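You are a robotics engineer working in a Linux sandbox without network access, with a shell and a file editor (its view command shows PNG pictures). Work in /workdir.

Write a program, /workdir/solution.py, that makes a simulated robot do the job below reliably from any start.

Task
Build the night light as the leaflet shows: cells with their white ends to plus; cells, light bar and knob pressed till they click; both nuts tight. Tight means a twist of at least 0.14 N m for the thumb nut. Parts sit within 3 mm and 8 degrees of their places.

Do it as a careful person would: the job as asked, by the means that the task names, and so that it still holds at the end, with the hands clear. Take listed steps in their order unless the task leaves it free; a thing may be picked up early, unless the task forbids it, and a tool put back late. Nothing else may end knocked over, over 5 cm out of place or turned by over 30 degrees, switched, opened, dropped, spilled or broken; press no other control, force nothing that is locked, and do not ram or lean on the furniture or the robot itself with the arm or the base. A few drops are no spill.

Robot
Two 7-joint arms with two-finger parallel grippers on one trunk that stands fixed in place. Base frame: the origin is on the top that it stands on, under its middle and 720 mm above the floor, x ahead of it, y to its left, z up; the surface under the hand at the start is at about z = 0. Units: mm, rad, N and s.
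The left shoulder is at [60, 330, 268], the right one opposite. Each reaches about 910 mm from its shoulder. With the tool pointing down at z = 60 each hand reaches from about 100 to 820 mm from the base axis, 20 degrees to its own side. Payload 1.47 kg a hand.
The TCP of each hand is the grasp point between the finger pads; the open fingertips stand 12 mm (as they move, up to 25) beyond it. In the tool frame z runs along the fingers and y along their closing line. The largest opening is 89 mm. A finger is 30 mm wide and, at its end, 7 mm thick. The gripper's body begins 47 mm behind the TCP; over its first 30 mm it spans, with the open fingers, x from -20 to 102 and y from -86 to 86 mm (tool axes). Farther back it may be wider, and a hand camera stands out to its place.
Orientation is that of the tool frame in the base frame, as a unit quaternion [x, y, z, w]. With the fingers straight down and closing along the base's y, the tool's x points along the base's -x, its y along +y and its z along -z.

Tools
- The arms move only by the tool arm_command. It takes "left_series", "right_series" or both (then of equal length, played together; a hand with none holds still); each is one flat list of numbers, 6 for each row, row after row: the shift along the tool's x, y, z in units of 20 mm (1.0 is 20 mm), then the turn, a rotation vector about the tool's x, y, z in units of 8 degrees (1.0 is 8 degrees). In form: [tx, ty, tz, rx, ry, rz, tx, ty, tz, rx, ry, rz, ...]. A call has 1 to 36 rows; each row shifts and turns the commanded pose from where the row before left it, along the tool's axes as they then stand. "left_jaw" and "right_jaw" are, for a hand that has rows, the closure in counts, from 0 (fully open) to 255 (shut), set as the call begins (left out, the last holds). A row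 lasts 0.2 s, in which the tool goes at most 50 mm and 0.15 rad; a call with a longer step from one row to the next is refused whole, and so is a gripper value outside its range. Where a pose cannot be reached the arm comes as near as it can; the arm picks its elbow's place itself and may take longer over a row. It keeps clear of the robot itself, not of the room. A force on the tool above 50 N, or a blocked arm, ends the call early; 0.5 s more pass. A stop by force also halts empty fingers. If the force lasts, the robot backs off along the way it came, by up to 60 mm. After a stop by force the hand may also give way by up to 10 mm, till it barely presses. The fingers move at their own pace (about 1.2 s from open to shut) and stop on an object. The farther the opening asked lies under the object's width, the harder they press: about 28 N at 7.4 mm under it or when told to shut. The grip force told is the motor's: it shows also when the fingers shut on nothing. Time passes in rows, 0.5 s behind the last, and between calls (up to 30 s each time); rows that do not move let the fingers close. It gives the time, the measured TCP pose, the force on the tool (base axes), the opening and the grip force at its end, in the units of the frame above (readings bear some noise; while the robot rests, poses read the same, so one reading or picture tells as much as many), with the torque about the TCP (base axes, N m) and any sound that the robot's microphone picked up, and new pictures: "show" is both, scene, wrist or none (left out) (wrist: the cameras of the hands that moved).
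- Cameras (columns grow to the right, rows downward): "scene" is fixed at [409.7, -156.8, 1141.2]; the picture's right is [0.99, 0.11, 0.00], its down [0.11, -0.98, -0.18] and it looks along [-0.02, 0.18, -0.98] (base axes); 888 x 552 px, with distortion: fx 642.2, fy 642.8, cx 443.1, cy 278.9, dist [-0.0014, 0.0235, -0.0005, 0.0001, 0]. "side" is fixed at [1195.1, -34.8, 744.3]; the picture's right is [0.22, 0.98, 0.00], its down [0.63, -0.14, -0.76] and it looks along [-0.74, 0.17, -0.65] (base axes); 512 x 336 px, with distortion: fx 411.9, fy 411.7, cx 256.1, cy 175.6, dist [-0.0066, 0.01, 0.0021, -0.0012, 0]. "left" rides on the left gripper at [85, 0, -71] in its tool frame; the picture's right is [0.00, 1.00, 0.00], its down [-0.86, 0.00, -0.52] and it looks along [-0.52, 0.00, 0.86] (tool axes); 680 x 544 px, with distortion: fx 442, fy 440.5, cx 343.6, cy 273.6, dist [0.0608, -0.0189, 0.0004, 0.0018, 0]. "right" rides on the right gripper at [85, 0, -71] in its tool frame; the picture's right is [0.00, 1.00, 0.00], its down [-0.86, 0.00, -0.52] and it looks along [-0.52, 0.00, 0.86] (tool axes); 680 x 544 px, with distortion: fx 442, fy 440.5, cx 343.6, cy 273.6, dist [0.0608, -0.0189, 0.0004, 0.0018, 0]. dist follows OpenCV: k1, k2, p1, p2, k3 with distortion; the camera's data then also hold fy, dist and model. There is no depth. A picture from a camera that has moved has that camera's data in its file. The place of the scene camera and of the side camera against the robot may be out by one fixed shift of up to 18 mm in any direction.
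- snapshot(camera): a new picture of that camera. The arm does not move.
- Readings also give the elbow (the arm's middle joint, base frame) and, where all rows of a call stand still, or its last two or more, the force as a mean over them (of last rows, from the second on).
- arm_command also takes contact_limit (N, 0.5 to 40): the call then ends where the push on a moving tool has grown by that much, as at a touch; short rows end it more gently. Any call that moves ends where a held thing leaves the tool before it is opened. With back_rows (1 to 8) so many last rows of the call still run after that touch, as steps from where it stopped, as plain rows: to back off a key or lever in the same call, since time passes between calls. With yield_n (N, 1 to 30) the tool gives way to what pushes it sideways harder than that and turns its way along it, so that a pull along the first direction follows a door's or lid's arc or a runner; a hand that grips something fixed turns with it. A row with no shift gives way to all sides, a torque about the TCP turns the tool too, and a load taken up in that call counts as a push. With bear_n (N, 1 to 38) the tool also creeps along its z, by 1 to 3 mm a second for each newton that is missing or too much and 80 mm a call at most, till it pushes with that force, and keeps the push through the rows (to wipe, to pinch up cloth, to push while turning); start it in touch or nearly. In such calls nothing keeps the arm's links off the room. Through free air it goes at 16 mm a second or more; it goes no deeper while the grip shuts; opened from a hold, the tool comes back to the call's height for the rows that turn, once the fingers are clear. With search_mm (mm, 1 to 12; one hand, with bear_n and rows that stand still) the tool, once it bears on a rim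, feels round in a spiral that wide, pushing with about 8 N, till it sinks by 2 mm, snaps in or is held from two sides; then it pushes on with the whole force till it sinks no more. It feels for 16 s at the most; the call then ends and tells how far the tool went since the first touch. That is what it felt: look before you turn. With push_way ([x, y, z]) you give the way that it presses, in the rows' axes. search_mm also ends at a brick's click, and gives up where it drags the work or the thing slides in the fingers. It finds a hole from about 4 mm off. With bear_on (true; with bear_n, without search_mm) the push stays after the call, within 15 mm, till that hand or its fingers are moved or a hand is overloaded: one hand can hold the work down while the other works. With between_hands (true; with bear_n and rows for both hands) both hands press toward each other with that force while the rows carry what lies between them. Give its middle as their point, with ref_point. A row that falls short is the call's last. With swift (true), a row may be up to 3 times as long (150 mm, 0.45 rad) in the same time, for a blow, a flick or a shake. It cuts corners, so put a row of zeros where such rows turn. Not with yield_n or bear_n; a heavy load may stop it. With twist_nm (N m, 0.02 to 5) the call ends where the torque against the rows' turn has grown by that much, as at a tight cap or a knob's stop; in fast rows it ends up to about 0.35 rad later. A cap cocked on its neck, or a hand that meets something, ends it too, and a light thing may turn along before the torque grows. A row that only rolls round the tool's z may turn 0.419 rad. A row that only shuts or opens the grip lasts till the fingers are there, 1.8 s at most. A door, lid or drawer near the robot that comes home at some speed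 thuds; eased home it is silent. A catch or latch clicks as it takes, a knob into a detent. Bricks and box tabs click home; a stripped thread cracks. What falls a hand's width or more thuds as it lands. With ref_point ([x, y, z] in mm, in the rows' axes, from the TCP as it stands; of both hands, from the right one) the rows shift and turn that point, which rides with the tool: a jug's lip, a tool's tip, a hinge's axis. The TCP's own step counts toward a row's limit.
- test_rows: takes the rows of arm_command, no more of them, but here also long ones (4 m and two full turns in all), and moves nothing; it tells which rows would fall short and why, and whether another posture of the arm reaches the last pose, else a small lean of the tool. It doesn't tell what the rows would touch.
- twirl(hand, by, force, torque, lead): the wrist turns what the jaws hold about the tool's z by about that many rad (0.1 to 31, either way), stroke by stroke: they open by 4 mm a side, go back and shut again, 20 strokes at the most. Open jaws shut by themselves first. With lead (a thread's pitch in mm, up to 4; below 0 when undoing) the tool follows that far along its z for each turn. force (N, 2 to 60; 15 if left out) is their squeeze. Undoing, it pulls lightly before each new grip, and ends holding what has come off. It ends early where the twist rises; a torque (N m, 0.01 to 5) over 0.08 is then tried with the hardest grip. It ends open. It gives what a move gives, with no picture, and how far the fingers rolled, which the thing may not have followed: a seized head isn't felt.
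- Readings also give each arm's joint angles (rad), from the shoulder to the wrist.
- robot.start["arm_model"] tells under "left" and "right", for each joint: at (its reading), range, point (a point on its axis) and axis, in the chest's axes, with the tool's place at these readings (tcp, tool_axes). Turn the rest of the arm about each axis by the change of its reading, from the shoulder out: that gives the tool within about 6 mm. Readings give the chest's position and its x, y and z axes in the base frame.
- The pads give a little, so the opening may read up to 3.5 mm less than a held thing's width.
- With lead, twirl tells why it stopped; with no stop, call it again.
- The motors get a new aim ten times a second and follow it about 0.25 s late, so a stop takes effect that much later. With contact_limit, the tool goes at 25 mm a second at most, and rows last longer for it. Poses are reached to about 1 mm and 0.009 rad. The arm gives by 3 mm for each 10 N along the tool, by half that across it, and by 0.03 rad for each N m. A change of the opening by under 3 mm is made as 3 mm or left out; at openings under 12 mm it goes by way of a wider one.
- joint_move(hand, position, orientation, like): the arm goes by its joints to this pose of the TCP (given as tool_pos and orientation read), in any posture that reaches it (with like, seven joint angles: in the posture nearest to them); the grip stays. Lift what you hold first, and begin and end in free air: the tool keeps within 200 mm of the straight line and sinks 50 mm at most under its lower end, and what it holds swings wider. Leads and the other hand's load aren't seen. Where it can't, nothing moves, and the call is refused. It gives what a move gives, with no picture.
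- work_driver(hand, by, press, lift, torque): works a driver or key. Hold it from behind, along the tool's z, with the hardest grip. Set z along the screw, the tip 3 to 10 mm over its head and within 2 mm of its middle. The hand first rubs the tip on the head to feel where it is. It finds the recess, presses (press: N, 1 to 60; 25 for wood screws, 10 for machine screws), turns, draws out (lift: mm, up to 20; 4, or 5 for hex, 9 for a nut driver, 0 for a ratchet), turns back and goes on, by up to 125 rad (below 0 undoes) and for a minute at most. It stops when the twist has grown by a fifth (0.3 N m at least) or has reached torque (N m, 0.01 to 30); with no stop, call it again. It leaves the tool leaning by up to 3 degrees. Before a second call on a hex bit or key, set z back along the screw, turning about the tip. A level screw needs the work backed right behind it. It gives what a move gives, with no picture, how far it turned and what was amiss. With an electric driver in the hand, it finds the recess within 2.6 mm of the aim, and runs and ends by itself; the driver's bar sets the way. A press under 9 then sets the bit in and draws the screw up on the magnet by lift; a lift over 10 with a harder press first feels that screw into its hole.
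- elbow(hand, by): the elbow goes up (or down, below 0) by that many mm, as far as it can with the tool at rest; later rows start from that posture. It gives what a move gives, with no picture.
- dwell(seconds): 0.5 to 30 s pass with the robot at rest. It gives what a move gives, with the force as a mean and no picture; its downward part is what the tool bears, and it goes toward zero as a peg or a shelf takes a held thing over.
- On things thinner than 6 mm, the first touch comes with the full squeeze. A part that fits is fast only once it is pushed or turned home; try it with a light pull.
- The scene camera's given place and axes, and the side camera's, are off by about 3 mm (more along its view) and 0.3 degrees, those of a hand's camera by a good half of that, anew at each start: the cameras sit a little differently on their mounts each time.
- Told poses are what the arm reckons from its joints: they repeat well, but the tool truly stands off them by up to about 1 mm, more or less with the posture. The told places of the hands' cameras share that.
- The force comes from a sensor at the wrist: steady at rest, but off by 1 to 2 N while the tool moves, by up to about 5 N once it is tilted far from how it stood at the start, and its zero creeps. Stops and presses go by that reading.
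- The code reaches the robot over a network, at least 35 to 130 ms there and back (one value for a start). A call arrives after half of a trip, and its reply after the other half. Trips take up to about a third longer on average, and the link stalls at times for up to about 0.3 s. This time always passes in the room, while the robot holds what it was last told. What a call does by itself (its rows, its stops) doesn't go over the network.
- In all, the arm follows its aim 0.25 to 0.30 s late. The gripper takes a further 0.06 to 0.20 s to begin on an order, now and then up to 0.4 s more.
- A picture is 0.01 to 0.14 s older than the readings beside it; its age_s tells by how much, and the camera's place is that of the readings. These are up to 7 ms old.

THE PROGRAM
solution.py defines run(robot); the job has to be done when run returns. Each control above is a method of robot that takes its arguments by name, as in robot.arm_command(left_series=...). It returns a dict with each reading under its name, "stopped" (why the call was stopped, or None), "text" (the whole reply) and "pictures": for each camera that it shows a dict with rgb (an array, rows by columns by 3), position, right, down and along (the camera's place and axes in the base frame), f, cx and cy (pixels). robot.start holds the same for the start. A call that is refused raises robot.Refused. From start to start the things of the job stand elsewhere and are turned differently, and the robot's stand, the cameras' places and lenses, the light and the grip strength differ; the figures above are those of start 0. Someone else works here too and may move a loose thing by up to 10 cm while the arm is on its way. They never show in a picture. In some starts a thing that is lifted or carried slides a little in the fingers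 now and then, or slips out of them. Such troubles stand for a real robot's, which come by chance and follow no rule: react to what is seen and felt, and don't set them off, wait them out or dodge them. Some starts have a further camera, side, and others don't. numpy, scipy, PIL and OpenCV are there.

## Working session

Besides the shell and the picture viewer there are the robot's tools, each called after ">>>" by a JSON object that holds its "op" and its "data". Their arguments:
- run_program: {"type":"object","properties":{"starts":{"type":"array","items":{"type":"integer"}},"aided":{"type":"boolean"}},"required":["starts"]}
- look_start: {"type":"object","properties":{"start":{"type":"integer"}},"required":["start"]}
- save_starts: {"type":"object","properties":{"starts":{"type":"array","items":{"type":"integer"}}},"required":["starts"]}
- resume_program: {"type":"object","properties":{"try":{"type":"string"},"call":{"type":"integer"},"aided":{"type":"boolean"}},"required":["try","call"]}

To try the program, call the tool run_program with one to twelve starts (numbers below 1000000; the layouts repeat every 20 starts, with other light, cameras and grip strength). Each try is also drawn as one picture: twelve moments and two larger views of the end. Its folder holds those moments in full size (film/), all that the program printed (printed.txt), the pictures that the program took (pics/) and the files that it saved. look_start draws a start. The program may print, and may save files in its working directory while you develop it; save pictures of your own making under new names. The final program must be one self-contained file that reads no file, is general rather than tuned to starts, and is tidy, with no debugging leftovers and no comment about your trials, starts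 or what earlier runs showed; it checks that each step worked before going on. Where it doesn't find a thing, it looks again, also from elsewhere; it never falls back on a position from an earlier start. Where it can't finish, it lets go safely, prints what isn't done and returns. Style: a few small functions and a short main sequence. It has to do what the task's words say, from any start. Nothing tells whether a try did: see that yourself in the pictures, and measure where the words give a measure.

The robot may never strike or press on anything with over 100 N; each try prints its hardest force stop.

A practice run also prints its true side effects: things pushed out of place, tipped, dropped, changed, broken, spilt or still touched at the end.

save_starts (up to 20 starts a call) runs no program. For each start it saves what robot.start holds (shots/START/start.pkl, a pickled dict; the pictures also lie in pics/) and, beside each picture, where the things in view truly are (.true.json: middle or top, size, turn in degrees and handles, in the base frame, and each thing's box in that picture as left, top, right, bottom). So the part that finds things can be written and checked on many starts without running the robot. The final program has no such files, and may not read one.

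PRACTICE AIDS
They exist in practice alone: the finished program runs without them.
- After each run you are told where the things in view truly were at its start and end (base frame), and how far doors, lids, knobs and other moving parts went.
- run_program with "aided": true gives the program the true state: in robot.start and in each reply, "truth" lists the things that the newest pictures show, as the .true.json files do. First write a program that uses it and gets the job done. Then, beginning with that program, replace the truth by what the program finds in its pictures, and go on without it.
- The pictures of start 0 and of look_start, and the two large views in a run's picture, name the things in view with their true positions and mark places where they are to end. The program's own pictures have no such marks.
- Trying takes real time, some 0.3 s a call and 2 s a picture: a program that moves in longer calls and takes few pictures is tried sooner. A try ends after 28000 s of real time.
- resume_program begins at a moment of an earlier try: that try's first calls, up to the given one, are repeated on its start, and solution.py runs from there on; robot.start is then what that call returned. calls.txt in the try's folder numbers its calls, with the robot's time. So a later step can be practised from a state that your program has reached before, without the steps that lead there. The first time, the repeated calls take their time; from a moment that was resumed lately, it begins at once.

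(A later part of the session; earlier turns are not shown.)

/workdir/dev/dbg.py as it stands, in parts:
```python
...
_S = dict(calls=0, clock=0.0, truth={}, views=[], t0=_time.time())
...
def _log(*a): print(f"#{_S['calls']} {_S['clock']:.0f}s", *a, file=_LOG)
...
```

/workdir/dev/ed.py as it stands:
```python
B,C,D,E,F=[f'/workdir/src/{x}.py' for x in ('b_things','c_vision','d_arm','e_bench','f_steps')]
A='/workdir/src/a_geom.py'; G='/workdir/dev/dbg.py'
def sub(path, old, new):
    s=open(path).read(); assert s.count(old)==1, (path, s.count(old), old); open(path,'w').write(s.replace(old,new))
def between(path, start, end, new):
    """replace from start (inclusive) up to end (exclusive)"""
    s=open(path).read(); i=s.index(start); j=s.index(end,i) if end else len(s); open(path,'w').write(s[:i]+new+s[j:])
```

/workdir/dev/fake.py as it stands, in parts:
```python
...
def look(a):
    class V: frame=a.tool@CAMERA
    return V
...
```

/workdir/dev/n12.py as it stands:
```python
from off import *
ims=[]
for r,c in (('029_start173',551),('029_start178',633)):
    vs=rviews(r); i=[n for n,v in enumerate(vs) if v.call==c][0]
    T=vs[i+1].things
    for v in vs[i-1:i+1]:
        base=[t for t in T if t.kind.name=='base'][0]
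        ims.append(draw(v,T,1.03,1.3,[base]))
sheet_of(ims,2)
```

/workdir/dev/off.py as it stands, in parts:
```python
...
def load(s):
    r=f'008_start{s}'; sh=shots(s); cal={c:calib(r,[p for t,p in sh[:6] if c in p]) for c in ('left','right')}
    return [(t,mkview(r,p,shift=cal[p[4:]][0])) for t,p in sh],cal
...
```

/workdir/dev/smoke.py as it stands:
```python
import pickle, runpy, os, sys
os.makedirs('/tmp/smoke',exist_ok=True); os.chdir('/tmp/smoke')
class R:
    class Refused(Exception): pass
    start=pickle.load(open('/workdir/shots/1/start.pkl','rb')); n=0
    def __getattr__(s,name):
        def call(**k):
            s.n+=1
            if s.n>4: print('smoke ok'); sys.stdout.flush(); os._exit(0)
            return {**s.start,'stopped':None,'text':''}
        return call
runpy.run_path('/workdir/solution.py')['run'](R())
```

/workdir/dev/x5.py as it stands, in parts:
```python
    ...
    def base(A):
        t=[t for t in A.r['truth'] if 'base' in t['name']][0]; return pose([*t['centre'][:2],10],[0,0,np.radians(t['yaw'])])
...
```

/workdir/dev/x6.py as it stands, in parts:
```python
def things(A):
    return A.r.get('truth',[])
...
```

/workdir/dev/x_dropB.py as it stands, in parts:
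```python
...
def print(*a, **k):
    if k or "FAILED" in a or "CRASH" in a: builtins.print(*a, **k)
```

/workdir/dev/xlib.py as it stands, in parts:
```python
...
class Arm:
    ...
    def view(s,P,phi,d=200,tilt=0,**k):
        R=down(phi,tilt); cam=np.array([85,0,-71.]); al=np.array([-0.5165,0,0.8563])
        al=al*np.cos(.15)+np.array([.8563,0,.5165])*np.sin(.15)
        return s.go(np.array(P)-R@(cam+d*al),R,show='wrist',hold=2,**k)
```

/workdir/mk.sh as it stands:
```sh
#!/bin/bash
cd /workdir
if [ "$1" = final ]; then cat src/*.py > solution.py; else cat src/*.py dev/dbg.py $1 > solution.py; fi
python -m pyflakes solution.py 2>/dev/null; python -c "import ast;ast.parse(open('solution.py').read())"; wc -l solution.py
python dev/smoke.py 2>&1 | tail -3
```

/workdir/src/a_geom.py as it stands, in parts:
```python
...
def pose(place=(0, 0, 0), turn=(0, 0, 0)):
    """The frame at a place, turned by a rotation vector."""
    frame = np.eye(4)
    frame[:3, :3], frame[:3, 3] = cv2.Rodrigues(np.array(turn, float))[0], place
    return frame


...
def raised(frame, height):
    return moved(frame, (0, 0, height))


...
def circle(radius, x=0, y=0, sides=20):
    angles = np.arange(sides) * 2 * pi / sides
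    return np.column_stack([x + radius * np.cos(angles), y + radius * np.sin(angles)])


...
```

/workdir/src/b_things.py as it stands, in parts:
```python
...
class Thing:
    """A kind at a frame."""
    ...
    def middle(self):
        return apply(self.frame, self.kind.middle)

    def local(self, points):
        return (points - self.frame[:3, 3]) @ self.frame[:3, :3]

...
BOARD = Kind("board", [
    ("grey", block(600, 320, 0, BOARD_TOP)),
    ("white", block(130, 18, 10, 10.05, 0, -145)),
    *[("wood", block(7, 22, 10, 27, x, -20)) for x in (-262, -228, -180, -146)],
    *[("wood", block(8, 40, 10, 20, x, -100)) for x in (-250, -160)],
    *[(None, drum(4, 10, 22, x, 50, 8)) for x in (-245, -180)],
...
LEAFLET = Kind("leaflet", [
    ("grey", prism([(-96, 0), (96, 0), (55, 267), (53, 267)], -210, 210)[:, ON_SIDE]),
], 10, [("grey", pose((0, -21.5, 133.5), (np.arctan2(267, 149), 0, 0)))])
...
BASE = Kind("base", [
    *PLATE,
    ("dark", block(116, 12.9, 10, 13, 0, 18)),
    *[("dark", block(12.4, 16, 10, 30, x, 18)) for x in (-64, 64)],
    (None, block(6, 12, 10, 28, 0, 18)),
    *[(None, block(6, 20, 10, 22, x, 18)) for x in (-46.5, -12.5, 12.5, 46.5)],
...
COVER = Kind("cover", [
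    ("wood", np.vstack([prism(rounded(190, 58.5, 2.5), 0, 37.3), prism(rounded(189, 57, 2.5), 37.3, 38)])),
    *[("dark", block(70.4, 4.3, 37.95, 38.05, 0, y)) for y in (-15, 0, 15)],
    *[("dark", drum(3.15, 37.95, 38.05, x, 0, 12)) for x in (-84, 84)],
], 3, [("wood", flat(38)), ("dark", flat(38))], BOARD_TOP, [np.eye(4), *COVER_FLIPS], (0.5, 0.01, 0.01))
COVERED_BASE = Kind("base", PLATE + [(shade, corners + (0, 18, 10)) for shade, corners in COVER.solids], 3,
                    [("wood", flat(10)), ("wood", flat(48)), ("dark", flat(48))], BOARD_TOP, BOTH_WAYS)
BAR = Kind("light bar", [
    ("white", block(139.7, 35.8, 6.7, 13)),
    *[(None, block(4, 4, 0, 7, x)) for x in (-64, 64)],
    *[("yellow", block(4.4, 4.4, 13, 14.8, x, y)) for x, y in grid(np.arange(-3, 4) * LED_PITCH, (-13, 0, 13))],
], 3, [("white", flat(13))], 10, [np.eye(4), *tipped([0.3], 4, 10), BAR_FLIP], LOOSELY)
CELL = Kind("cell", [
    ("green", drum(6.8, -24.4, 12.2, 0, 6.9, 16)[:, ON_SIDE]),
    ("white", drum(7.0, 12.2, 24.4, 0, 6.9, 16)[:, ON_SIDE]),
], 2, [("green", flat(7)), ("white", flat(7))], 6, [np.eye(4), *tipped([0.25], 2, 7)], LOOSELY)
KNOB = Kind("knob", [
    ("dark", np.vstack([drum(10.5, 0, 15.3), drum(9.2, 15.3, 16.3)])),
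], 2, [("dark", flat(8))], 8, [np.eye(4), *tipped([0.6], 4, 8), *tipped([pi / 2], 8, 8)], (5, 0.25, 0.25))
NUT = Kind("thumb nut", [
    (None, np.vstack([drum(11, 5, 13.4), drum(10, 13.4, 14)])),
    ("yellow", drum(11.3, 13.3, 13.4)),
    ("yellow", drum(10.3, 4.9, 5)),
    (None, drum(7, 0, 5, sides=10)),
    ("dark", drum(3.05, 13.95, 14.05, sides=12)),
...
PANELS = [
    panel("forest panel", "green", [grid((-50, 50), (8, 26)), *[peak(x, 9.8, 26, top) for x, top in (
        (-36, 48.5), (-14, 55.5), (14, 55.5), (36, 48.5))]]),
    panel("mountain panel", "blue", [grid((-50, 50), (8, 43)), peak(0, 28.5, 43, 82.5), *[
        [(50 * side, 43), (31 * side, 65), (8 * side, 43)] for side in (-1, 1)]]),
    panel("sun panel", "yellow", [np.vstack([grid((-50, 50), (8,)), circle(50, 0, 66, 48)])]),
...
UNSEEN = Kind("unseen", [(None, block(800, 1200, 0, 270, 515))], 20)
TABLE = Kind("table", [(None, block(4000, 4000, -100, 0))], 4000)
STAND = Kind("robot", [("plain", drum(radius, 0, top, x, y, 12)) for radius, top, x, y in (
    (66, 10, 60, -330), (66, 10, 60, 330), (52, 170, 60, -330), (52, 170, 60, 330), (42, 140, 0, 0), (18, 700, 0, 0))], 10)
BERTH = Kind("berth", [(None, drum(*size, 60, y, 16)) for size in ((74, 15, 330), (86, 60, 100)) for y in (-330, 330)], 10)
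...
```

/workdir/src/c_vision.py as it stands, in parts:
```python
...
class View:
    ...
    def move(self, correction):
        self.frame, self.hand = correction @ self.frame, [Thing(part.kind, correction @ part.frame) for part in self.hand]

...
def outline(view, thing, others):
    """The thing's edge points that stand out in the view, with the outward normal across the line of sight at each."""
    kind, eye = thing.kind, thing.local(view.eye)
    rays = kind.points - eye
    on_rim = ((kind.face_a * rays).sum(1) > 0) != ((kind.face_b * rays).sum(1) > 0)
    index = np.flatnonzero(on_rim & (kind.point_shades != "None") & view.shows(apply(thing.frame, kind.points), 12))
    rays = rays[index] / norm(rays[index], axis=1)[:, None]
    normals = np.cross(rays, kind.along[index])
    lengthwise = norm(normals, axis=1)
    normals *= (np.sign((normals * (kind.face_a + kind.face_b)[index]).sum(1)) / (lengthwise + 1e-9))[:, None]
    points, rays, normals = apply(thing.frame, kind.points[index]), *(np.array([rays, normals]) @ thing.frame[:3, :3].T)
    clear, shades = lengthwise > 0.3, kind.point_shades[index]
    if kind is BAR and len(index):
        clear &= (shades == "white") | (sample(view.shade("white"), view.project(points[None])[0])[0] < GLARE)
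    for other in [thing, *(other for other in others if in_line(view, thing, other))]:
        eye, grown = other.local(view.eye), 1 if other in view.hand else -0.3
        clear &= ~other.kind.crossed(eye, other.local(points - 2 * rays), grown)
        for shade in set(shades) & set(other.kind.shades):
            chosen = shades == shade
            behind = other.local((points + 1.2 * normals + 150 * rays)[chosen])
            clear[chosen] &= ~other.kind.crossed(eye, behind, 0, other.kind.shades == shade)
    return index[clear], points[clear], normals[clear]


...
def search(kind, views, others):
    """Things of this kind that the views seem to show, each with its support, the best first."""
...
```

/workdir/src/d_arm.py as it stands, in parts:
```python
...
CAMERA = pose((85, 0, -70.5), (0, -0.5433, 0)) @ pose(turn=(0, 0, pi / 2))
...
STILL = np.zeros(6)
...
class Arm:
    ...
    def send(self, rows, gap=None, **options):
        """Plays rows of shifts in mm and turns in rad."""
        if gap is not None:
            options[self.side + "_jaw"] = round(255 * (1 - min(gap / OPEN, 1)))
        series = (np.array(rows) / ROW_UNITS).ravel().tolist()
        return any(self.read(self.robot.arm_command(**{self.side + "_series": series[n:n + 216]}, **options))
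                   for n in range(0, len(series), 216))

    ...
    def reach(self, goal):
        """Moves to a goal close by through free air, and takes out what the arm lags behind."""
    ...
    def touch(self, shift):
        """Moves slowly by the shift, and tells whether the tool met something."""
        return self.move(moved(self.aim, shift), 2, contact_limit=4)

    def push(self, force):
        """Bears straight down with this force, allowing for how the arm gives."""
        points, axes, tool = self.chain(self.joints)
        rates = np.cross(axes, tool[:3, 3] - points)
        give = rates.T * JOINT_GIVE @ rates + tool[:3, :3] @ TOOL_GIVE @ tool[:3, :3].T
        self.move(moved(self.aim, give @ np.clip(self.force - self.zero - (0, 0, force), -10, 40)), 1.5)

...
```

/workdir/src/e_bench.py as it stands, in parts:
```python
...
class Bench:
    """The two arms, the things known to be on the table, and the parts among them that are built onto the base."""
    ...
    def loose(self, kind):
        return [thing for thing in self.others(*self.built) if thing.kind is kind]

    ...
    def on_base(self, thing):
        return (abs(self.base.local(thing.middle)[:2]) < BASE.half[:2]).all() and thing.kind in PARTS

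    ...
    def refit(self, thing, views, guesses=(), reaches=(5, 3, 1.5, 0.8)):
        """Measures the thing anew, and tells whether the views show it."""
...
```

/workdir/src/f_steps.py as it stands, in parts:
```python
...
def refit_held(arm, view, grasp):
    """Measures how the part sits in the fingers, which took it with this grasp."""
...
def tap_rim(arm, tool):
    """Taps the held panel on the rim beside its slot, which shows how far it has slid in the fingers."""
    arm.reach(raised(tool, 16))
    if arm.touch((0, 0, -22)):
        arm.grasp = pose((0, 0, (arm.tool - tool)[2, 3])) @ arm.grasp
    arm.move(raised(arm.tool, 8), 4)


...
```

```bash
cd /workdir; PYTHONPATH=dev python - <<'EOF'
from ed import *
sub(C,'''        eye, grown = other.local(view.eye), 1 if other in view.hand else -0.3
''','''        eye, grown = other.local(view.eye), 1 if other in view.hand or (other.kind in PANELS and other is not thing) else -0.3
''')
EOF
cat > dev/mkstate.py <<'EOF'
"""mkstate.py RUN call : python text that restores the bench as it was at the first view after that call"""
import sys,pickle,numpy as np
r,c=sys.argv[1],int(sys.argv[2]); V=pickle.load(open(f'/workdir/runs/{r}/views.pkl','rb')); d=[v for v in V if v['call']>=c][0]
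L=lambda a:np.round(a,6).tolist()
cams={v['side']:L(np.linalg.inv(v['tool'])@v['frame']) for v in V[4:]}
print(f'''
def restore(robot):
    K={{k.name:k for k in (BOARD,LEAFLET,BASE,COVER,BAR,CELL,KNOB,NUT,*PANELS,TABLE,STAND,UNSEEN,BERTH)}}; K['base/c']=COVERED_BASE
    b=Bench(robot); b.things=[Thing(K[n],np.array(F)) for n,F in {[(n,L(F)) for n,F in d['things']]}]
    b.base=[t for t in b.things if t.kind.name=='base'][0]; b.board=b.loose(BOARD)[0]; b.built=[t for t in b.things if b.on_base(t) and t.middle[2]>28]
    for a in b.arms: a.camera=np.array({cams}[a.side])
    b.out=a=[a for a in b.arms if a.side=={d['side']!r}][0]; held={d['held'] and (d['held'][0],L(d['held'][1]))}
    if held: a.held=Thing(K[held[0]]); a.grasp=_S['held0']=np.array(held[1]); a.taken_at=a.tool; b.things.append(a.held)
    return b
''')
EOF
python dev/mkstate.py 029_start173 549 > dev/x_ins.py; cat >> dev/x_ins.py <<'EOF'
def _A(arm,goal):
    for _ in range(3):
        arm.push(4); arm.touch((0,0,(goal(-3)-arm.tool)[2,3]))
        if (arm.tool-goal(0))[2,3]<2.5: return
def _B(arm,goal):
    for f in (5,9,13):
        arm.push(f)
        if (arm.tool-goal(0))[2,3]<6: break
    arm.touch((0,0,(goal(-3)-arm.tool)[2,3]))
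def _C(arm,goal):
    arm.send([STILL]*3,bear_n=7,search_mm=2); _log('SEARCH',arm.reply['text'][-300:].replace('\n',' ')); arm.aim=arm.tool
def _D(arm,goal):
    arm.push(4); mid=arm.aim
    for r in (0.7,1.4):
        P=np.array([(0,0,0),*[(x,y,(-1)**n*0.008*r) for n,(x,y) in enumerate(circle(r,sides=8))],(0,0,0)])
        arm.send([(x,y,0,0,0,t) for x,y,t in np.diff(P,axis=0)]+[STILL]); arm.touch((0,0,(goal(-3)-arm.tool)[2,3]))
        if (arm.tool-goal(0))[2,3]<2.5: return
        arm.push(4)
def _run(robot):
    b=restore(robot); arm=b.out; seat=pose((0,18,40)); grasp=arm.grasp
    def goal(h,side=0): return raised(b.base.frame@seat@pose((0,side,0))@inv(arm.grasp),h)
    res={s:'' for s in 'ABCD'}
    for off in ((.9,0,0),(0,.9,0),(0,-.9,0),(-.9,0,0),(0,0,.014),(1.5,0,0),(0,1.5,0),(-.8,.8,-.01),(-1.2,-1.2,0)):
        for s in res:
            views=[]
            for T,re in ((lambda:goal(43,45),(8,5,3,1.5,.8)),(lambda:goal(27),(3,1.5,.8))):
                arm.move(raised(arm.aim,10) if not views else T(),20); arm.move(T(),20); views.append(arm.look()); refit_held(arm,views[-1],grasp); b.refit(b.base,views,reaches=re)
            tap_rim(arm,goal(8,6)); B0=b.base.frame
            arm.reach(goal(16)@pose((*off[:2],0),(0,0,off[2]))); arm.touch((0,0,(goal(-3)-arm.tool)[2,3])); h0=(arm.tool-goal(0))[2,3]
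            if h0>2.5: globals()['_'+s](arm,goal)
            h=(arm.tool-goal(0))[2,3]; res[s]+=f" {h0:.1f}>{h:.1f}"; _log('RESULT',s,off,h0,h)
            arm.move(raised(arm.aim,25),4)
    for s in res: print(s,res[s])
EOF
./mk.sh dev/x_ins.py
```

```text
1607 solution.py
                                       ~~~~~~~~~~~~~~~~~~~~~~~~~~~~~~~~~~~~~~~~~~~~~~~~~~~~~~~~~~~~~~~~~~~~~~~~~~~~~~~~~~~~~~~~~~~~~~~~~~~~~~~~~~~~~~~~~~~~~~~~~~~~~~~~~~~~~~~~~~~~^^^^^^^^
KeyError: 'right'
```

>>> {"op": "resume_program", "data": {"try": "029_start173", "call": 549, "aided": true}}

```text
start 173: the program ran to its end; ended at 1084 s after 0 calls; force stops 0; side effects: nl mountain is still touched; picture: runs/030_start173/film.png
truly, at the start (base frame, mm): slotted cover middle [343.0, 81.0, 29.0], turned 45.0 degrees; forest panel middle [626.0, 88.0, 38.0], turned 45.0 degrees; mountain panel middle [566.0, 148.0, 52.0], turned 45.0 degrees; sun panel middle [505.0, 210.0, 68.0], turned 45.0 degrees; battery cell middle [161.0, -218.0, 7.0], turned 79.0 degrees; battery cell middle [317.0, -152.0, 17.0], turned 2.0 degrees; light bar middle [506.0, -129.0, 12.0], turned 85.0 degrees; thumb nut middle [209.0, -131.0, 29.0], turned 45.0 degrees; thumb nut middle [255.0, -85.0, 29.0], turned 45.0 degrees; dimmer knob middle [313.0, -288.0, 18.0], turned -42.0 degrees; night light leaflet middle [218.0, 236.0, 133.0], turned 51.0 degrees; night light base middle [438.0, -14.0, 39.0], turned 45.0 degrees; night light kit board middle [417.0, 7.0, 14.0], turned 45.0 degrees
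truly, at the end (base frame, mm): slotted cover middle [424.0, 3.0, 39.0], turned 44.0 degrees; forest panel middle [435.0, -8.0, 77.0], turned 45.0 degrees; mountain panel middle [392.0, 35.0, 134.0], turned 44.0 degrees; sun panel middle [505.0, 209.0, 68.0], turned 45.0 degrees; battery cell middle [402.0, -19.0, 31.0], turned 45.0 degrees; battery cell middle [445.0, 22.0, 31.0], turned 44.0 degrees; light bar middle [424.0, 2.0, 40.0], turned -136.0 degrees; thumb nut middle [484.0, 61.0, 65.0], turned 71.0 degrees; thumb nut middle [364.0, -57.0, 65.0], turned 61.0 degrees; dimmer knob middle [457.0, -32.0, 31.0], turned 78.0 degrees; night light base middle [437.0, -11.0, 39.0], turned 44.0 degrees; night light kit board middle [417.0, 7.0, 14.0], turned 45.0 degrees; night light leaflet middle [218.0, 236.0, 133.0], turned 51.0 degrees
CRASH  0.0, 0.0, 1.153203], [0.0, -0.516964, 0.856007, -67.107191], [0.0, 0.0, 0.0, 1.0]]}[a.side])
                                       ~~~~~~~~~~~~~~~~~~~~~~~~~~~~~~~~~~~~~~~~~~~~~~~~~~~~~~~~~~~~~~~~~~~~~~~~~~~~~~~~~~~~~~~~~~~~~~~~~~~~~~~~~~~~~~~~~~~~~~~~~~~~~~~~~~~~~~~~~~~~^^^^^^^^
KeyError: 'right'
```

```bash
cd /workdir; sed -i 's/}\[a.side\])/}.get(a.side,CAMERA))/' dev/x_ins.py; sed -i 's/{cams}\[a.side\])/{cams}.get(a.side,CAMERA))/' dev/mkstate.py; grep -c "get(a.side,CAMERA)" dev/x_ins.py dev/mkstate.py; ./mk.sh dev/x_ins.py
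```

```text
dev/x_ins.py:1
dev/mkstate.py:1
1607 solution.py
smoke ok
```

>>> {"op": "resume_program", "data": {"try": "029_start173", "call": 549, "aided": true}}

```text
start 173: the program ran to its end; ended at 1446 s after 253 calls; force stops 0; side effects: nl mountain is still touched; picture: runs/031_start173/film.png
truly, at the start (base frame, mm): slotted cover middle [343.0, 81.0, 29.0], turned 45.0 degrees; forest panel middle [626.0, 88.0, 38.0], turned 45.0 degrees; mountain panel middle [566.0, 148.0, 52.0], turned 45.0 degrees; sun panel middle [505.0, 210.0, 68.0], turned 45.0 degrees; battery cell middle [161.0, -218.0, 7.0], turned 79.0 degrees; battery cell middle [317.0, -152.0, 17.0], turned 2.0 degrees; light bar middle [506.0, -129.0, 12.0], turned 85.0 degrees; thumb nut middle [209.0, -131.0, 29.0], turned 45.0 degrees; thumb nut middle [255.0, -85.0, 29.0], turned 45.0 degrees; dimmer knob middle [313.0, -288.0, 18.0], turned -42.0 degrees; night light leaflet middle [218.0, 236.0, 133.0], turned 51.0 degrees; night light base middle [438.0, -14.0, 39.0], turned 45.0 degrees; night light kit board middle [417.0, 7.0, 14.0], turned 45.0 degrees
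truly, at the end (base frame, mm): slotted cover middle [423.0, 3.0, 39.0], turned 44.0 degrees; forest panel middle [433.0, -8.0, 77.0], turned 44.0 degrees; mountain panel middle [414.0, 6.0, 106.0], turned 44.0 degrees; sun panel middle [505.0, 209.0, 68.0], turned 45.0 degrees; light bar middle [422.0, 2.0, 40.0], turned -136.0 degrees; thumb nut middle [483.0, 60.0, 65.0], turned 70.0 degrees; thumb nut middle [362.0, -56.0, 65.0], turned 61.0 degrees; dimmer knob middle [456.0, -32.0, 31.0], turned 77.0 degrees; night light base middle [435.0, -11.0, 39.0], turned 44.0 degrees; night light kit board middle [417.0, 7.0, 14.0], turned 45.0 degrees; night light leaflet middle [218.0, 236.0, 133.0], turned 51.0 degrees
CRASH  ~~~~~~~~~^^^^^^^^^^^^^^^^^^
  File "solution.py", line 1516, in w
    t = _time.process_time(); r = f(*a, **k); m = after(r, *a, **k)
                                  ~^^^^^^^^^
  File "solution.py", line 749, in reach
    raise Trouble("the arm fell short")
<run_path>.Trouble: the arm fell short
```

```bash
cd /workdir; grep -E "RESULT|SEARCH|TROUBLE|tapped" runs/031_start173/log.txt | cut -c1-330; tail -32 runs/031_start173/log.txt | head -18 | cut -c1-200
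```

```text
#11 1098s    tapped [0.1 -0.2 49.0]
#19 1107s RESULT A (0.9, 0, 0) 7.6000238011665715 7.6000238011665715
#30 1122s    tapped [0.1 -0.2 49.0]
#33 1127s RESULT B (0.9, 0, 0) -0.29999289787818384 -0.29999289787818384
#43 1141s    tapped [0.1 -0.2 48.9]
#48 1148s RESULT C (0.9, 0, 0) -0.49997781908189154 -0.49997781908189154
#58 1162s    tapped [0.1 -0.2 49.1]
#61 1167s RESULT D (0.9, 0, 0) -0.8999800232798236 -0.8999800232798236
#72 1181s    tapped [0.1 -0.2 50.9]
#77 1188s RESULT A (0, 0.9, 0) -0.2999772687604718 -0.2999772687604718
#88 1203s    tapped [0.1 -0.2 51.0]
#94 1211s RESULT B (0, 0.9, 0) 7.300021593529408 -0.09997840647059775
#104 1225s    tapped [0.1 -0.2 51.0]
#107 1230s RESULT C (0, 0.9, 0) -0.5999913851473195 -0.5999913851473195
#117 1244s    tapped [0.1 -0.2 51.1]
#119 1248s RESULT D (0, 0.9, 0) -0.4999859592102496 -0.4999859592102496
#129 1262s    tapped [0.1 -0.2 50.7]
#137 1272s RESULT A (0, -0.9, 0) 8.100028196403372 8.200028196403366
#148 1287s    tapped [0.1 -0.2 50.8]
#154 1295s RESULT B (0, -0.9, 0) 8.100026498517451 8.100026498517451
#165 1310s    tapped [0.1 -0.2 50.8]
#169 1318s SEARCH [4.712, -1.571] the left tool went since the first touch: [-0.1, -0.3, -8.5] chest position: [0.0, -0.1, 267.9] chest axes: [[1.0, 0.0, 0.0], [0.0, 1.0, 0.0], [0.0, 0.0, 1.0]] stopped in row 3 (left hand): it sank and bears again, or is held from two sides; the commanded pose is now the measured one
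#169 1318s RESULT C (0, -0.9, 0) 7.900021612062972 -0.5999783879370284
#182 1335s    tapped [0.1 -0.2 50.7]
#192 1350s RESULT D (0, -0.9, 0) 8.300024114488565 8.000024114488582
#202 1364s    tapped [0.1 -0.2 54.8]
#212 1376s RESULT A (-0.9, 0, 0) 7.700019630835499 7.400019630835487
#223 1390s    tapped [0.1 -0.2 54.7]
#229 1398s RESULT B (-0.9, 0, 0) 7.3000235400011775 5.600023540001189
#242 1415s    tapped [0.1 -0.2 55.8]
#245 1436s SEARCH 497, 2.051, -0.429, 1.948, 0.661] right_elbow: [-109.1, -459.3, 475.9] left joints allow a turn about the tool's z of: [4.712, -1.571] the left tool went since the first touch: [-0.1, 0.1, -2.0] chest position: [0.0, -0.1, 267.9] chest axes: [[1.0, 0.0, 0.0001], [0.0, 1.0, 0.0], [-0.0001, 0.0, 1.0]]
#245 1436s RESULT C (-0.9, 0, 0) 4.700012350255548 2.4000123502555653
#253 1446s !!! TROUBLE the arm fell short 
#242 1415s    tapped [0.1 -0.2 55.8]
#243 1416s    reach err [0.1 0.2 -0.6] l [421.4 2.6 161.8] gap 4.1 F [0.0 0.0 0.0] Mz -0.01
#244 1418s     >> stopped in row 9 (left hand): the force on the tool changed by as much as was asked; the commanded pose now lies on the row's line, as far along as the tool got
#244 1418s    touch True l [421.4 2.5 151.1] gap 4.1 F [0.5 -0.5 0.9] Mz 0.01
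#245 1436s SEARCH 497, 2.051, -0.429, 1.948, 0.661] right_elbow: [-109.1, -459.3, 475.9] left joints allow a turn about the tool's z of: [4.712, -1.571] the left tool went since the first touch: [-0.1
#245 1436s RESULT C (-0.9, 0, 0) 4.700012350255548 2.4000123502555653
#249 1441s   held 0.84 in tool [0.1 -0.2 48.4] turn [-0.1 0.0 -0.0] [388.5 35.3 136.5] yaw 44.5 lean 0.6 | d [1.5 2.3 4.5] yaw 44 tilt 6
#249 1441s   refit base n1 0.77 [434.5 -9.4 38.7] yaw 44.0 lean 0.0 | d [-0.5 1.6 -0.3] yaw 44 tilt 0
#252 1444s   held 0.86 in tool [0.1 -0.1 48.3] turn [-0.1 0.0 -0.1] [420.5 3.8 113.6] yaw 44.6 lean 0.6 | d [1.5 2.8 4.6] yaw 44 tilt 6
#252 1444s   refit base n2 0.82 [434.2 -9.7 38.4] yaw 44.0 lean 0.0 | d [-0.8 1.3 -0.6] yaw 44 tilt 0
#253 1446s !!! TROUBLE the arm fell short 
#253 1446s Traceback (most recent call last):
  File "solution.py", line 1561, in run
    try: _run(_Robot(robot))
         ~~~~^^^^^^^^^^^^^^^
  File "solution.py", line 1602, in _run
    tap_rim(arm,goal(8,6)); B0=b.base.frame
    ~~~~~~~^^^^^^^^^^^^^^^
```

```bash
cd /workdir; grep -E " held " runs/031_start173/log.txt | awk 'NR%2==0' | sed -E 's/ +/ /g' | cut -c1-150; cat runs/0{15,17,19,20,29}*/log.txt | grep -E " held " | grep -oE "tilt [0-9]+" | sort | uniq -c | sort -k3 -n | head -20;  grep -E "^#(21[0-9]|22[0-9]) " runs/031_start173/log.txt | grep -E "push|touch" | cut -c1-120
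```

```text
#6 1091s held 0.91 in tool [0.1 -0.2 47.4] turn [-0.1 -0.0 -0.1] [423.5 4.2 118.2] yaw 44.5 lean 0.2 | d [-0.5 0.2 0.2] yaw 44 tilt 0
#26 1116s held 0.91 in tool [0.1 -0.2 47.3] turn [-0.1 -0.0 -0.1] [423.6 3.1 118.2] yaw 44.5 lean 0.2 | d [-0.4 0.1 0.2] yaw 44 tilt 0
#40 1136s held 0.91 in tool [0.1 -0.2 47.3] turn [-0.1 -0.0 -0.1] [423.9 3.4 117.4] yaw 44.5 lean 0.1 | d [-0.1 0.4 0.4] yaw 44 tilt 0
#55 1157s held 0.91 in tool [0.1 -0.2 47.3] turn [-0.1 -0.0 -0.1] [423.0 2.9 117.9] yaw 44.5 lean 0.3 | d [-0.0 -0.1 -0.1] yaw 44 tilt 0
#68 1176s held 0.91 in tool [0.1 -0.2 49.1] turn [-0.1 -0.0 -0.1] [424.0 3.8 116.2] yaw 44.5 lean 0.2 | d [-0.0 -0.2 1.2] yaw 44 tilt 0
#84 1197s held 0.91 in tool [0.1 -0.2 49.1] turn [-0.1 -0.0 -0.1] [423.0 3.8 118.1] yaw 44.5 lean 0.2 | d [-1.0 -0.2 1.1] yaw 44 tilt 0
#101 1220s held 0.91 in tool [0.1 -0.2 49.1] turn [-0.1 -0.0 -0.1] [422.7 3.9 117.8] yaw 44.1 lean 0.1 | d [-0.3 -0.1 0.8] yaw 44 tilt 0
#114 1239s held 0.91 in tool [0.1 -0.2 49.1] turn [-0.1 -0.0 -0.1] [423.3 4.4 118.0] yaw 44.1 lean 0.1 | d [-0.7 0.4 1.0] yaw 44 tilt 0
#126 1257s held 0.91 in tool [0.1 -0.2 49.1] turn [-0.1 -0.0 -0.1] [421.9 4.1 117.7] yaw 44.1 lean 0.1 | d [-1.1 0.1 0.7] yaw 44 tilt 0
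#144 1281s held 0.89 in tool [0.1 -0.2 49.0] turn [-0.2 -0.0 -0.1] [422.0 4.5 118.2] yaw 44.1 lean 0.1 | d [-1.0 0.5 1.2] yaw 44 tilt 0
#161 1304s held 0.88 in tool [0.1 -0.2 48.9] turn [-0.1 -0.0 -0.1] [421.9 4.2 117.7] yaw 44.1 lean 0.2 | d [-0.1 0.2 0.7] yaw 44 tilt 0
#169 1318s SEARCH [4.712, -1.571] the left tool went since the first touch: [-0.1, -0.3, -8.5] chest position: [0.0, -0.1, 267.9] chest axes: [[1.0, 0
#176 1327s held 0.90 in tool [0.1 -0.2 48.9] turn [-0.1 -0.0 -0.1] [422.6 3.7 118.2] yaw 43.9 lean 0.3 | d [-0.4 0.7 1.2] yaw 44 tilt 0
#199 1359s held 0.90 in tool [0.1 -0.2 48.8] turn [-0.1 -0.0 -0.1] [422.2 4.3 118.2] yaw 43.9 lean 0.1 | d [-0.8 0.3 0.2] yaw 44 tilt 0
#219 1385s held 0.86 in tool [0.1 -0.2 48.3] turn [-0.1 -0.0 -0.1] [421.4 4.4 118.2] yaw 43.9 lean 0.1 | d [-0.6 0.4 5.2] yaw 44 tilt 1
#236 1407s held 0.81 in tool [0.1 -0.2 48.1] turn [-0.1 0.0 -0.1] [422.8 4.0 118.4] yaw 44.2 lean 0.2 | d [0.8 1.0 5.4] yaw 44 tilt 3
#252 1444s held 0.86 in tool [0.1 -0.1 48.3] turn [-0.1 0.0 -0.1] [420.5 3.8 113.6] yaw 44.6 lean 0.6 | d [1.5 2.8 4.6] yaw 44 tilt 6
    381 tilt 0
    179 tilt 1
     26 tilt 2
     10 tilt 3
      4 tilt 4
      5 tilt 6
      2 tilt 13
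      8 tilt 18
      4 tilt 19
      2 tilt 21
      2 tilt 22
      2 tilt 25
      6 tilt 34
      2 tilt 40
      2 tilt 42
      3 tilt 46
      1 tilt 47
      2 tilt 52
      2 tilt 54
      2 tilt 57
#210 1374s    touch True l [420.9 3.0 152.8] gap 4.1 F [0.6 0.0 1.5] Mz -0.02
#211 1375s    push 4 l [420.7 3.4 152.7] gap 4.1 F [0.4 -1.1 2.8] Mz -0.05
#212 1376s    touch True l [421.0 3.5 152.7] gap 4.1 F [0.5 -0.5 1.3] Mz -0.03
#222 1389s    touch True l [418.6 7.4 153.4] gap 4.1 F [-0.3 -0.3 0.8] Mz -0.01
#225 1393s    touch True l [421.8 3.0 152.7] gap 4.1 F [0.4 -0.5 0.2] Mz -0.02
#226 1395s    push 5 l [421.1 3.6 152.7] gap 4.1 F [0.8 -0.2 3.4] Mz -0.05
#227 1396s    push 9 l [421.8 3.4 152.4] gap 4.1 F [0.4 0.8 9.2] Mz -0.07
#228 1397s    push 13 l [421.7 3.9 152.2] gap 4.1 F [0.6 0.1 11.7] Mz -0.09
#229 1398s    touch True l [422.7 4.1 151.0] gap 4.1 F [0.1 -0.3 -0.1] Mz -0.02
```

```bash
cd /workdir; cat > dev/bias.py <<'EOF'
import sys,re,glob,collections,pickle,numpy as np
tot=collections.defaultdict(list)
def d(l): return np.array(re.search(r'\| d \[([^\]]*)\]',l).group(1).split(),float)
for f in sorted(g for a in sys.argv[1:] for g in glob.glob(f'/workdir/runs/{a}*/log.txt')):
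    V={v['call']:v for v in pickle.load(open(f.replace('log.txt','views.pkl'),'rb'))}; L=open(f).readlines(); n=9
    for i,l in enumerate(L):
        m=re.search(r'picked (.*) last look',l)
        if m: kind=m.group(1); n=0
        if ' held ' in l and 'in tool' in l:
            n+=1; c=int(l.split()[0][1:])
            if n==2 and 'refit base' in L[i+1] and '| d' in l and c in V:
                R=V[c]['tool'][:3,:3]; e=R.T@(d(l)-d(L[i+1]))
                t=[x for x in L[i+2:i+40] if ' touch ' in x or ' held ' in x or 'released' in x]; k=[j for j,x in enumerate(t) if ' touch ' not in x]
                ok=bool(k) and 'released' in t[k[0]]
                if abs(e[:2]).max()<3: tot[kind].append((*e[:2],*(R.T@d(l))[:2],*(R.T@d(L[i+1])),ok))
for k,v in tot.items():
    v=np.array(v); print(f"{k:15s} n{len(v)} rel {v[:,:2].mean(0).round(2)} sd {v[:,:2].std(0).round(2)} held {v[:,2:4].mean(0).round(2)} base {v[:,4:7].mean(0).round(2)} fails",v[v[:,7]==0,:2].round(1).tolist())
EOF
python dev/bias.py 015 017 019 020 029
```

```text
Traceback (most recent call last):
  File "/workdir/dev/bias.py", line 5, in <module>
    V={v['call']:v for v in pickle.load(open(f.replace('log.txt','views.pkl'),'rb'))}; L=open(f).readlines(); n=9
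                                        ~~~~^^^^^^^^^^^^^^^^^^^^^^^^^^^^^^^^^^^^^^^
FileNotFoundError: [Errno 2] No such file or directory: '/workdir/runs/020_start154/views.pkl'
```

```bash
cd /workdir; sed -i "s#/log.txt')):#/views.pkl')):\n    f=f.replace('views.pkl','log.txt')#" dev/bias.py; python dev/bias.py 015 017 019 020 029
```

```text
cell            n65 rel [ 1.02 -0.01] sd [0.72 0.46] held [ 0.42 -0.04] base [-0.59 -0.03  0.49] fails []
light bar       n37 rel [0.21 0.25] sd [0.61 0.52] held [-0.08  0.02] base [-0.29 -0.23  0.31] fails [[0.7, 1.9]]
cover           n45 rel [-0.46  0.15] sd [0.64 0.63] held [-0.35 -0.06] base [ 0.11 -0.21  0.  ] fails [[-0.3, 0.7], [-2.1, 0.9], [0.1, -0.5], [0.1, -0.7], [-0.6, -1.0], [0.1, -0.9]]
thumb nut       n62 rel [ 0.72 -0.03] sd [0.91 1.1 ] held [0.5 0. ] base [-0.22  0.04  0.34] fails [[2.4, -2.0], [1.8, -2.4], [1.2, -2.5], [2.4, -1.4], [0.2, -2.7]]
knob            n36 rel [-0.09 -0.03] sd [0.71 0.5 ] held [-0.49 -0.23] base [-0.4  -0.2   0.51] fails [[-1.3, -0.6], [-1.1, -0.4], [-1.4, -0.4], [-1.4, -0.6], [-0.7, -0.1], [-1.1, -1.0]]
forest panel    n34 rel [0.03 0.06] sd [0.72 0.57] held [ 0.08 -0.07] base [ 0.05 -0.12  0.47] fails [[1.1, 0.7], [-0.8, 0.6], [-1.2, 0.0]]
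mountain panel  n31 rel [0.02 0.12] sd [0.67 0.68] held [-0.02 -0.03] base [-0.04 -0.16  0.51] fails [[1.6, 0.1], [1.3, 0.2], [1.5, -0.1], [-0.4, 1.4], [0.5, 1.9]]
sun panel       n28 rel [0.17 0.17] sd [0.8  0.76] held [ 0.16 -0.06] base [-0.01 -0.23  0.38] fails [[-0.9, 1.5], [1.0, -0.8], [1.8, 1.3]]
```

```bash
cd /workdir; for r in 029_start174 020_start142; do echo == $r; grep -E "thumb nut|held|refit base|touch|released" runs/$r/log.txt | awk '/picked thumb/{f=1} /plan knob|refit knob/{f=0} f' | grep -vE "plan|>>|seat|DONE" | sed -E 's/ gap [0-9.]+//; s/turn \[[^]]*\] //; s/ +/ /g' | awk '/held/{c=0} /touch/{c++; if(c>1) next} {print}' | cut -c1-140 | head -34; done
```

```text
== 029_start174
#222 388s picked thumb nut last look 0.60 [254.7 -84.7 27.8] yaw -177.2 lean 0.1 in tool [0.5 0.0 23.9] F [-0.1 0.0 0.3]
#226 394s held 0.50 in tool [0.5 0.0 23.8] [400.1 -27.1 106.2] yaw -45.7 lean 0.1 | d [0.1 -0.1 -0.8] yaw 71 tilt 0
#226 394s refit base n1 0.70 [440.5 -13.1 39.0] yaw 44.5 lean 0.0 | d [0.5 -0.1 0.0] yaw 44 tilt 0
#228 396s held 0.51 in tool [0.5 0.0 23.9] [368.1 -59.1 89.9] yaw -45.7 lean 0.1 | d [0.1 -0.1 -1.1] yaw 71 tilt 0
#228 396s refit base n2 0.70 [440.5 -13.2 38.9] yaw 44.5 lean 0.0 | d [0.5 -0.2 -0.1] yaw 44 tilt 0
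#230 399s touch True l [367.6 -58.9 96.0] F [-0.1 -0.1 0.4] Mz 0.0
#234 405s released
#239 412s refit base n2 0.77 [440.6 -12.5 38.4] yaw 44.1 lean 0.0 | d [0.6 0.5 -0.6] yaw 45 tilt 0
#239 412s refit thumb nut n2 0.65 [367.5 -58.8 68.2] yaw 45.0 lean 0.1 | d [-0.5 0.2 -1.8] yaw 69 tilt 0
#339 645s refit base n2 0.74 [440.4 -12.6 38.5] yaw 43.7 lean 0.0 | d [0.4 0.4 -0.5] yaw 44 tilt 0
#339 645s refit thumb nut n2 0.66 [367.1 -58.3 63.9] yaw 148.8 lean 0.1 | d [0.1 0.7 -1.1] yaw 68 tilt 0
#344 654s refit thumb nut n2 0.54 [208.8 -130.3 28.1] yaw 4.0 lean 0.1 | d [-0.2 0.7 -0.9] yaw 45 tilt 0
#350 664s picked thumb nut last look 0.58 [209.0 -130.7 28.1] yaw 177.0 lean 0.1 in tool [0.6 -0.0 22.5] F [0.0 0.5 -0.2]
#355 671s held 0.53 in tool [0.6 -0.0 22.7] [511.8 96.7 105.5] yaw -31.3 lean 0.1 | d [-0.2 -0.3 -1.5] yaw 92 tilt 0
#355 671s refit base n1 0.63 [438.0 -14.9 38.9] yaw 44.0 lean 0.0 | d [-2.0 -1.9 -0.1] yaw 44 tilt 0
#357 673s held 0.46 in tool [0.6 0.0 22.6] [485.6 56.3 90.1] yaw -31.0 lean 0.0 | d [-0.4 0.3 -0.9] yaw 92 tilt 0
#357 673s refit base n2 0.61 [438.0 -14.9 38.9] yaw 44.0 lean 0.0 | d [-2.0 -1.9 -0.1] yaw 44 tilt 0
#359 676s touch True l [485.3 56.5 96.7] F [0.1 0.0 0.8] Mz 0.0
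#367 686s held 0.46 in tool [0.6 -0.0 22.6] [485.9 56.4 90.0] yaw -31.0 lean 0.0 | d [-0.1 0.4 -1.0] yaw 92 tilt 0
#367 686s refit base n2 0.61 [438.0 -14.9 38.9] yaw 44.0 lean 0.0 | d [-2.0 -1.9 -0.1] yaw 44 tilt 0
#371 690s touch True l [486.2 56.0 96.6] F [0.1 0.2 0.2] Mz 0.0
#379 700s held 0.46 in tool [0.6 -0.0 22.5] [485.9 56.6 90.1] yaw -31.0 lean 0.0 | d [-0.1 -0.4 -0.9] yaw 92 tilt 0
#379 700s refit base n2 0.60 [438.0 -14.9 38.8] yaw 44.1 lean 0.0 | d [-2.0 -1.9 -0.2] yaw 44 tilt 0
#384 706s touch True l [484.6 57.2 96.7] F [-0.1 0.2 0.8] Mz 0.0
#392 715s held 0.45 in tool [0.6 -0.0 22.6] [485.3 56.1 90.0] yaw -31.1 lean 0.2 | d [0.3 0.1 -1.0] yaw 92 tilt 0
#392 715s refit base n2 0.61 [438.0 -14.8 38.9] yaw 44.0 lean 0.0 | d [-2.0 -1.8 -0.1] yaw 44 tilt 0
#394 718s touch True l [485.4 55.9 96.6] F [-0.3 0.2 1.0] Mz 0.0
#402 728s held 0.46 in tool [0.6 0.0 22.6] [485.5 56.3 89.7] yaw -31.0 lean 0.3 | d [0.5 0.3 -1.3] yaw 92 tilt 1
#402 728s refit base n2 0.61 [438.0 -14.9 38.8] yaw 44.0 lean 0.0 | d [-2.0 -1.9 -0.2] yaw 44 tilt 0
#407 734s touch True l [486.2 58.1 93.3] F [-0.4 -0.4 -3.0] Mz -0.02
#409 737s released
#414 744s refit base n2 0.65 [438.3 -13.9 38.3] yaw 43.8 lean 0.0 | d [-0.7 -0.9 -0.7] yaw 44 tilt 0
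#414 744s refit thumb nut n2 0.61 [487.5 58.4 68.9] yaw 46.7 lean 0.5 | d [0.5 0.4 -1.1] yaw 91 tilt 0
#513 981s refit base n2 0.71 [439.3 -11.7 37.9] yaw 43.7 lean 0.0 | d [0.3 0.3 -1.1] yaw 44 tilt 0
== 020_start142
#252 462s picked thumb nut last look 0.53 [254.9 -84.4 28.7] yaw -65.5 lean 0.2 in tool [0.1 -0.0 23.3] F [-0.1 0.0 0.0]
#256 468s held 0.42 in tool [0.1 0.0 23.3] [334.4 -26.8 106.4] yaw 45.1 lean 0.2 | d [0.4 0.2 -0.6] yaw 36 tilt 0
#256 468s refit base n1 0.62 [439.3 -12.1 38.9] yaw 44.8 lean 0.0 | d [0.3 -0.1 -0.1] yaw 45 tilt 0
#258 470s held 0.42 in tool [0.1 0.1 23.2] [367.4 -58.4 90.1] yaw 44.6 lean 0.2 | d [0.4 0.6 0.1] yaw 35 tilt 0
#258 470s refit base n2 0.71 [439.3 -12.2 38.6] yaw 44.8 lean 0.0 | d [0.3 -0.2 -0.4] yaw 45 tilt 0
#263 476s touch True r [367.1 -58.8 92.7] F [0.1 0.2 0.7] Mz 0.01
#265 480s released
#270 487s refit base n2 0.77 [439.3 -12.4 39.4] yaw 44.9 lean 0.0 | d [0.3 -0.4 0.4] yaw 45 tilt 0
#270 487s refit thumb nut n2 0.63 [367.2 -59.0 69.8] yaw 43.5 lean 0.3 | d [0.2 -0.0 -0.2] yaw 36 tilt 0
#374 730s refit base n2 0.80 [438.5 -12.4 38.9] yaw 44.6 lean 0.0 | d [0.5 0.6 -0.1] yaw 45 tilt 0
#374 730s refit thumb nut n2 0.57 [366.2 -58.8 65.0] yaw -94.7 lean 0.3 | d [0.2 0.2 -0.0] yaw 24 tilt 0
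#379 736s refit thumb nut n2 0.58 [208.7 -130.5 28.9] yaw -0.2 lean 0.3 | d [-0.3 0.5 -0.1] yaw 45 tilt 0
#390 757s picked thumb nut last look 0.61 [208.7 -131.6 28.9] yaw -64.5 lean 0.3 in tool [-0.1 0.0 23.2] F [0.3 0.0 -0.2]
#395 766s held 0.56 in tool [-0.0 -0.1 23.4] [508.7 97.9 106.4] yaw -30.6 lean 0.1 | d [0.7 -1.1 0.4] yaw 94 tilt 0
#395 766s refit base n1 0.65 [434.9 -14.6 38.9] yaw 44.7 lean 0.0 | d [-3.1 -1.6 -0.1] yaw 45 tilt 0
#397 767s held 0.49 in tool [-0.0 -0.1 23.4] [481.8 56.6 90.0] yaw -30.4 lean 0.1 | d [0.8 -0.4 0.0] yaw 94 tilt 0
#397 767s refit base n2 0.59 [436.0 -13.4 38.3] yaw 45.4 lean 0.0 | d [-2.0 -0.4 -0.7] yaw 45 tilt 0
#400 771s touch True l [482.8 58.6 98.3] F [-0.2 0.0 1.0] Mz 0.01
#408 781s held 0.51 in tool [-0.0 -0.1 23.3] [483.0 58.3 89.9] yaw -29.9 lean 0.1 | d [1.0 -0.7 -0.1] yaw 95 tilt 0
#408 781s refit base n2 0.61 [435.7 -13.6 38.2] yaw 45.2 lean 0.0 | d [-2.3 -0.6 -0.8] yaw 45 tilt 0
#410 784s touch True l [484.1 58.5 97.2] F [1.9 1.2 1.0] Mz 0.0
#414 790s released
#419 797s refit base n2 0.72 [436.1 -12.9 38.6] yaw 45.1 lean 0.0 | d [-0.9 0.1 -0.4] yaw 45 tilt 0
#419 797s refit thumb nut n2 0.66 [482.3 59.2 68.4] yaw 34.9 lean 0.1 | d [-0.7 0.2 -1.6] yaw 95 tilt 0
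#519 1026s refit base n2 0.70 [435.4 -12.4 39.4] yaw 45.0 lean 0.0 | d [-0.6 -0.4 0.4] yaw 45 tilt 0
#519 1026s refit thumb nut n2 0.62 [482.0 59.9 64.1] yaw 3.0 lean 0.2 | d [-0.0 -0.1 -0.9] yaw 94 tilt 0
#547 1077s held 0.78 in tool [3.9 -0.0 22.2] [425.1 -66.0 72.6] yaw 134.7 lean 0.3 | d [0.1 -0.0 -1.4] yaw 11 tilt 2
#547 1077s refit base n1 0.72 [437.0 -12.2 38.6] yaw 45.2 lean 0.0 | d [1.0 -0.2 -0.4] yaw 45 tilt 0
#549 1079s held 0.78 in tool [3.9 -0.0 22.3] [458.5 -33.6 55.7] yaw 135.1 lean 0.3 | d [0.5 0.4 -1.3] yaw 11 tilt 2
#549 1079s refit base n2 0.64 [436.8 -12.0 38.6] yaw 45.2 lean 0.0 | d [0.8 0.0 -0.4] yaw 45 tilt 0
#551 1083s touch True r [460.9 -35.9 53.5] F [-0.4 -0.2 1.0] Mz 0.02
#553 1086s released
#558 1094s refit base n2 0.78 [437.3 -11.8 38.7] yaw 45.2 lean 0.0 | d [1.3 0.2 -0.3] yaw 46 tilt 0
#577 1124s refit base n2 0.78 [437.2 -11.8 39.0] yaw 45.1 lean 0.0 | d [1.2 0.2 -0.0] yaw 46 tilt 0
```

```bash
cd /workdir/dev; sed -i "s/(('029_start173',551),('029_start178',633))/(('029_start174',357),('020_start142',397))/; s/1.03,1.3/1.03,1.1/" n12.py; python n12.py
```

```text
(no output)
```

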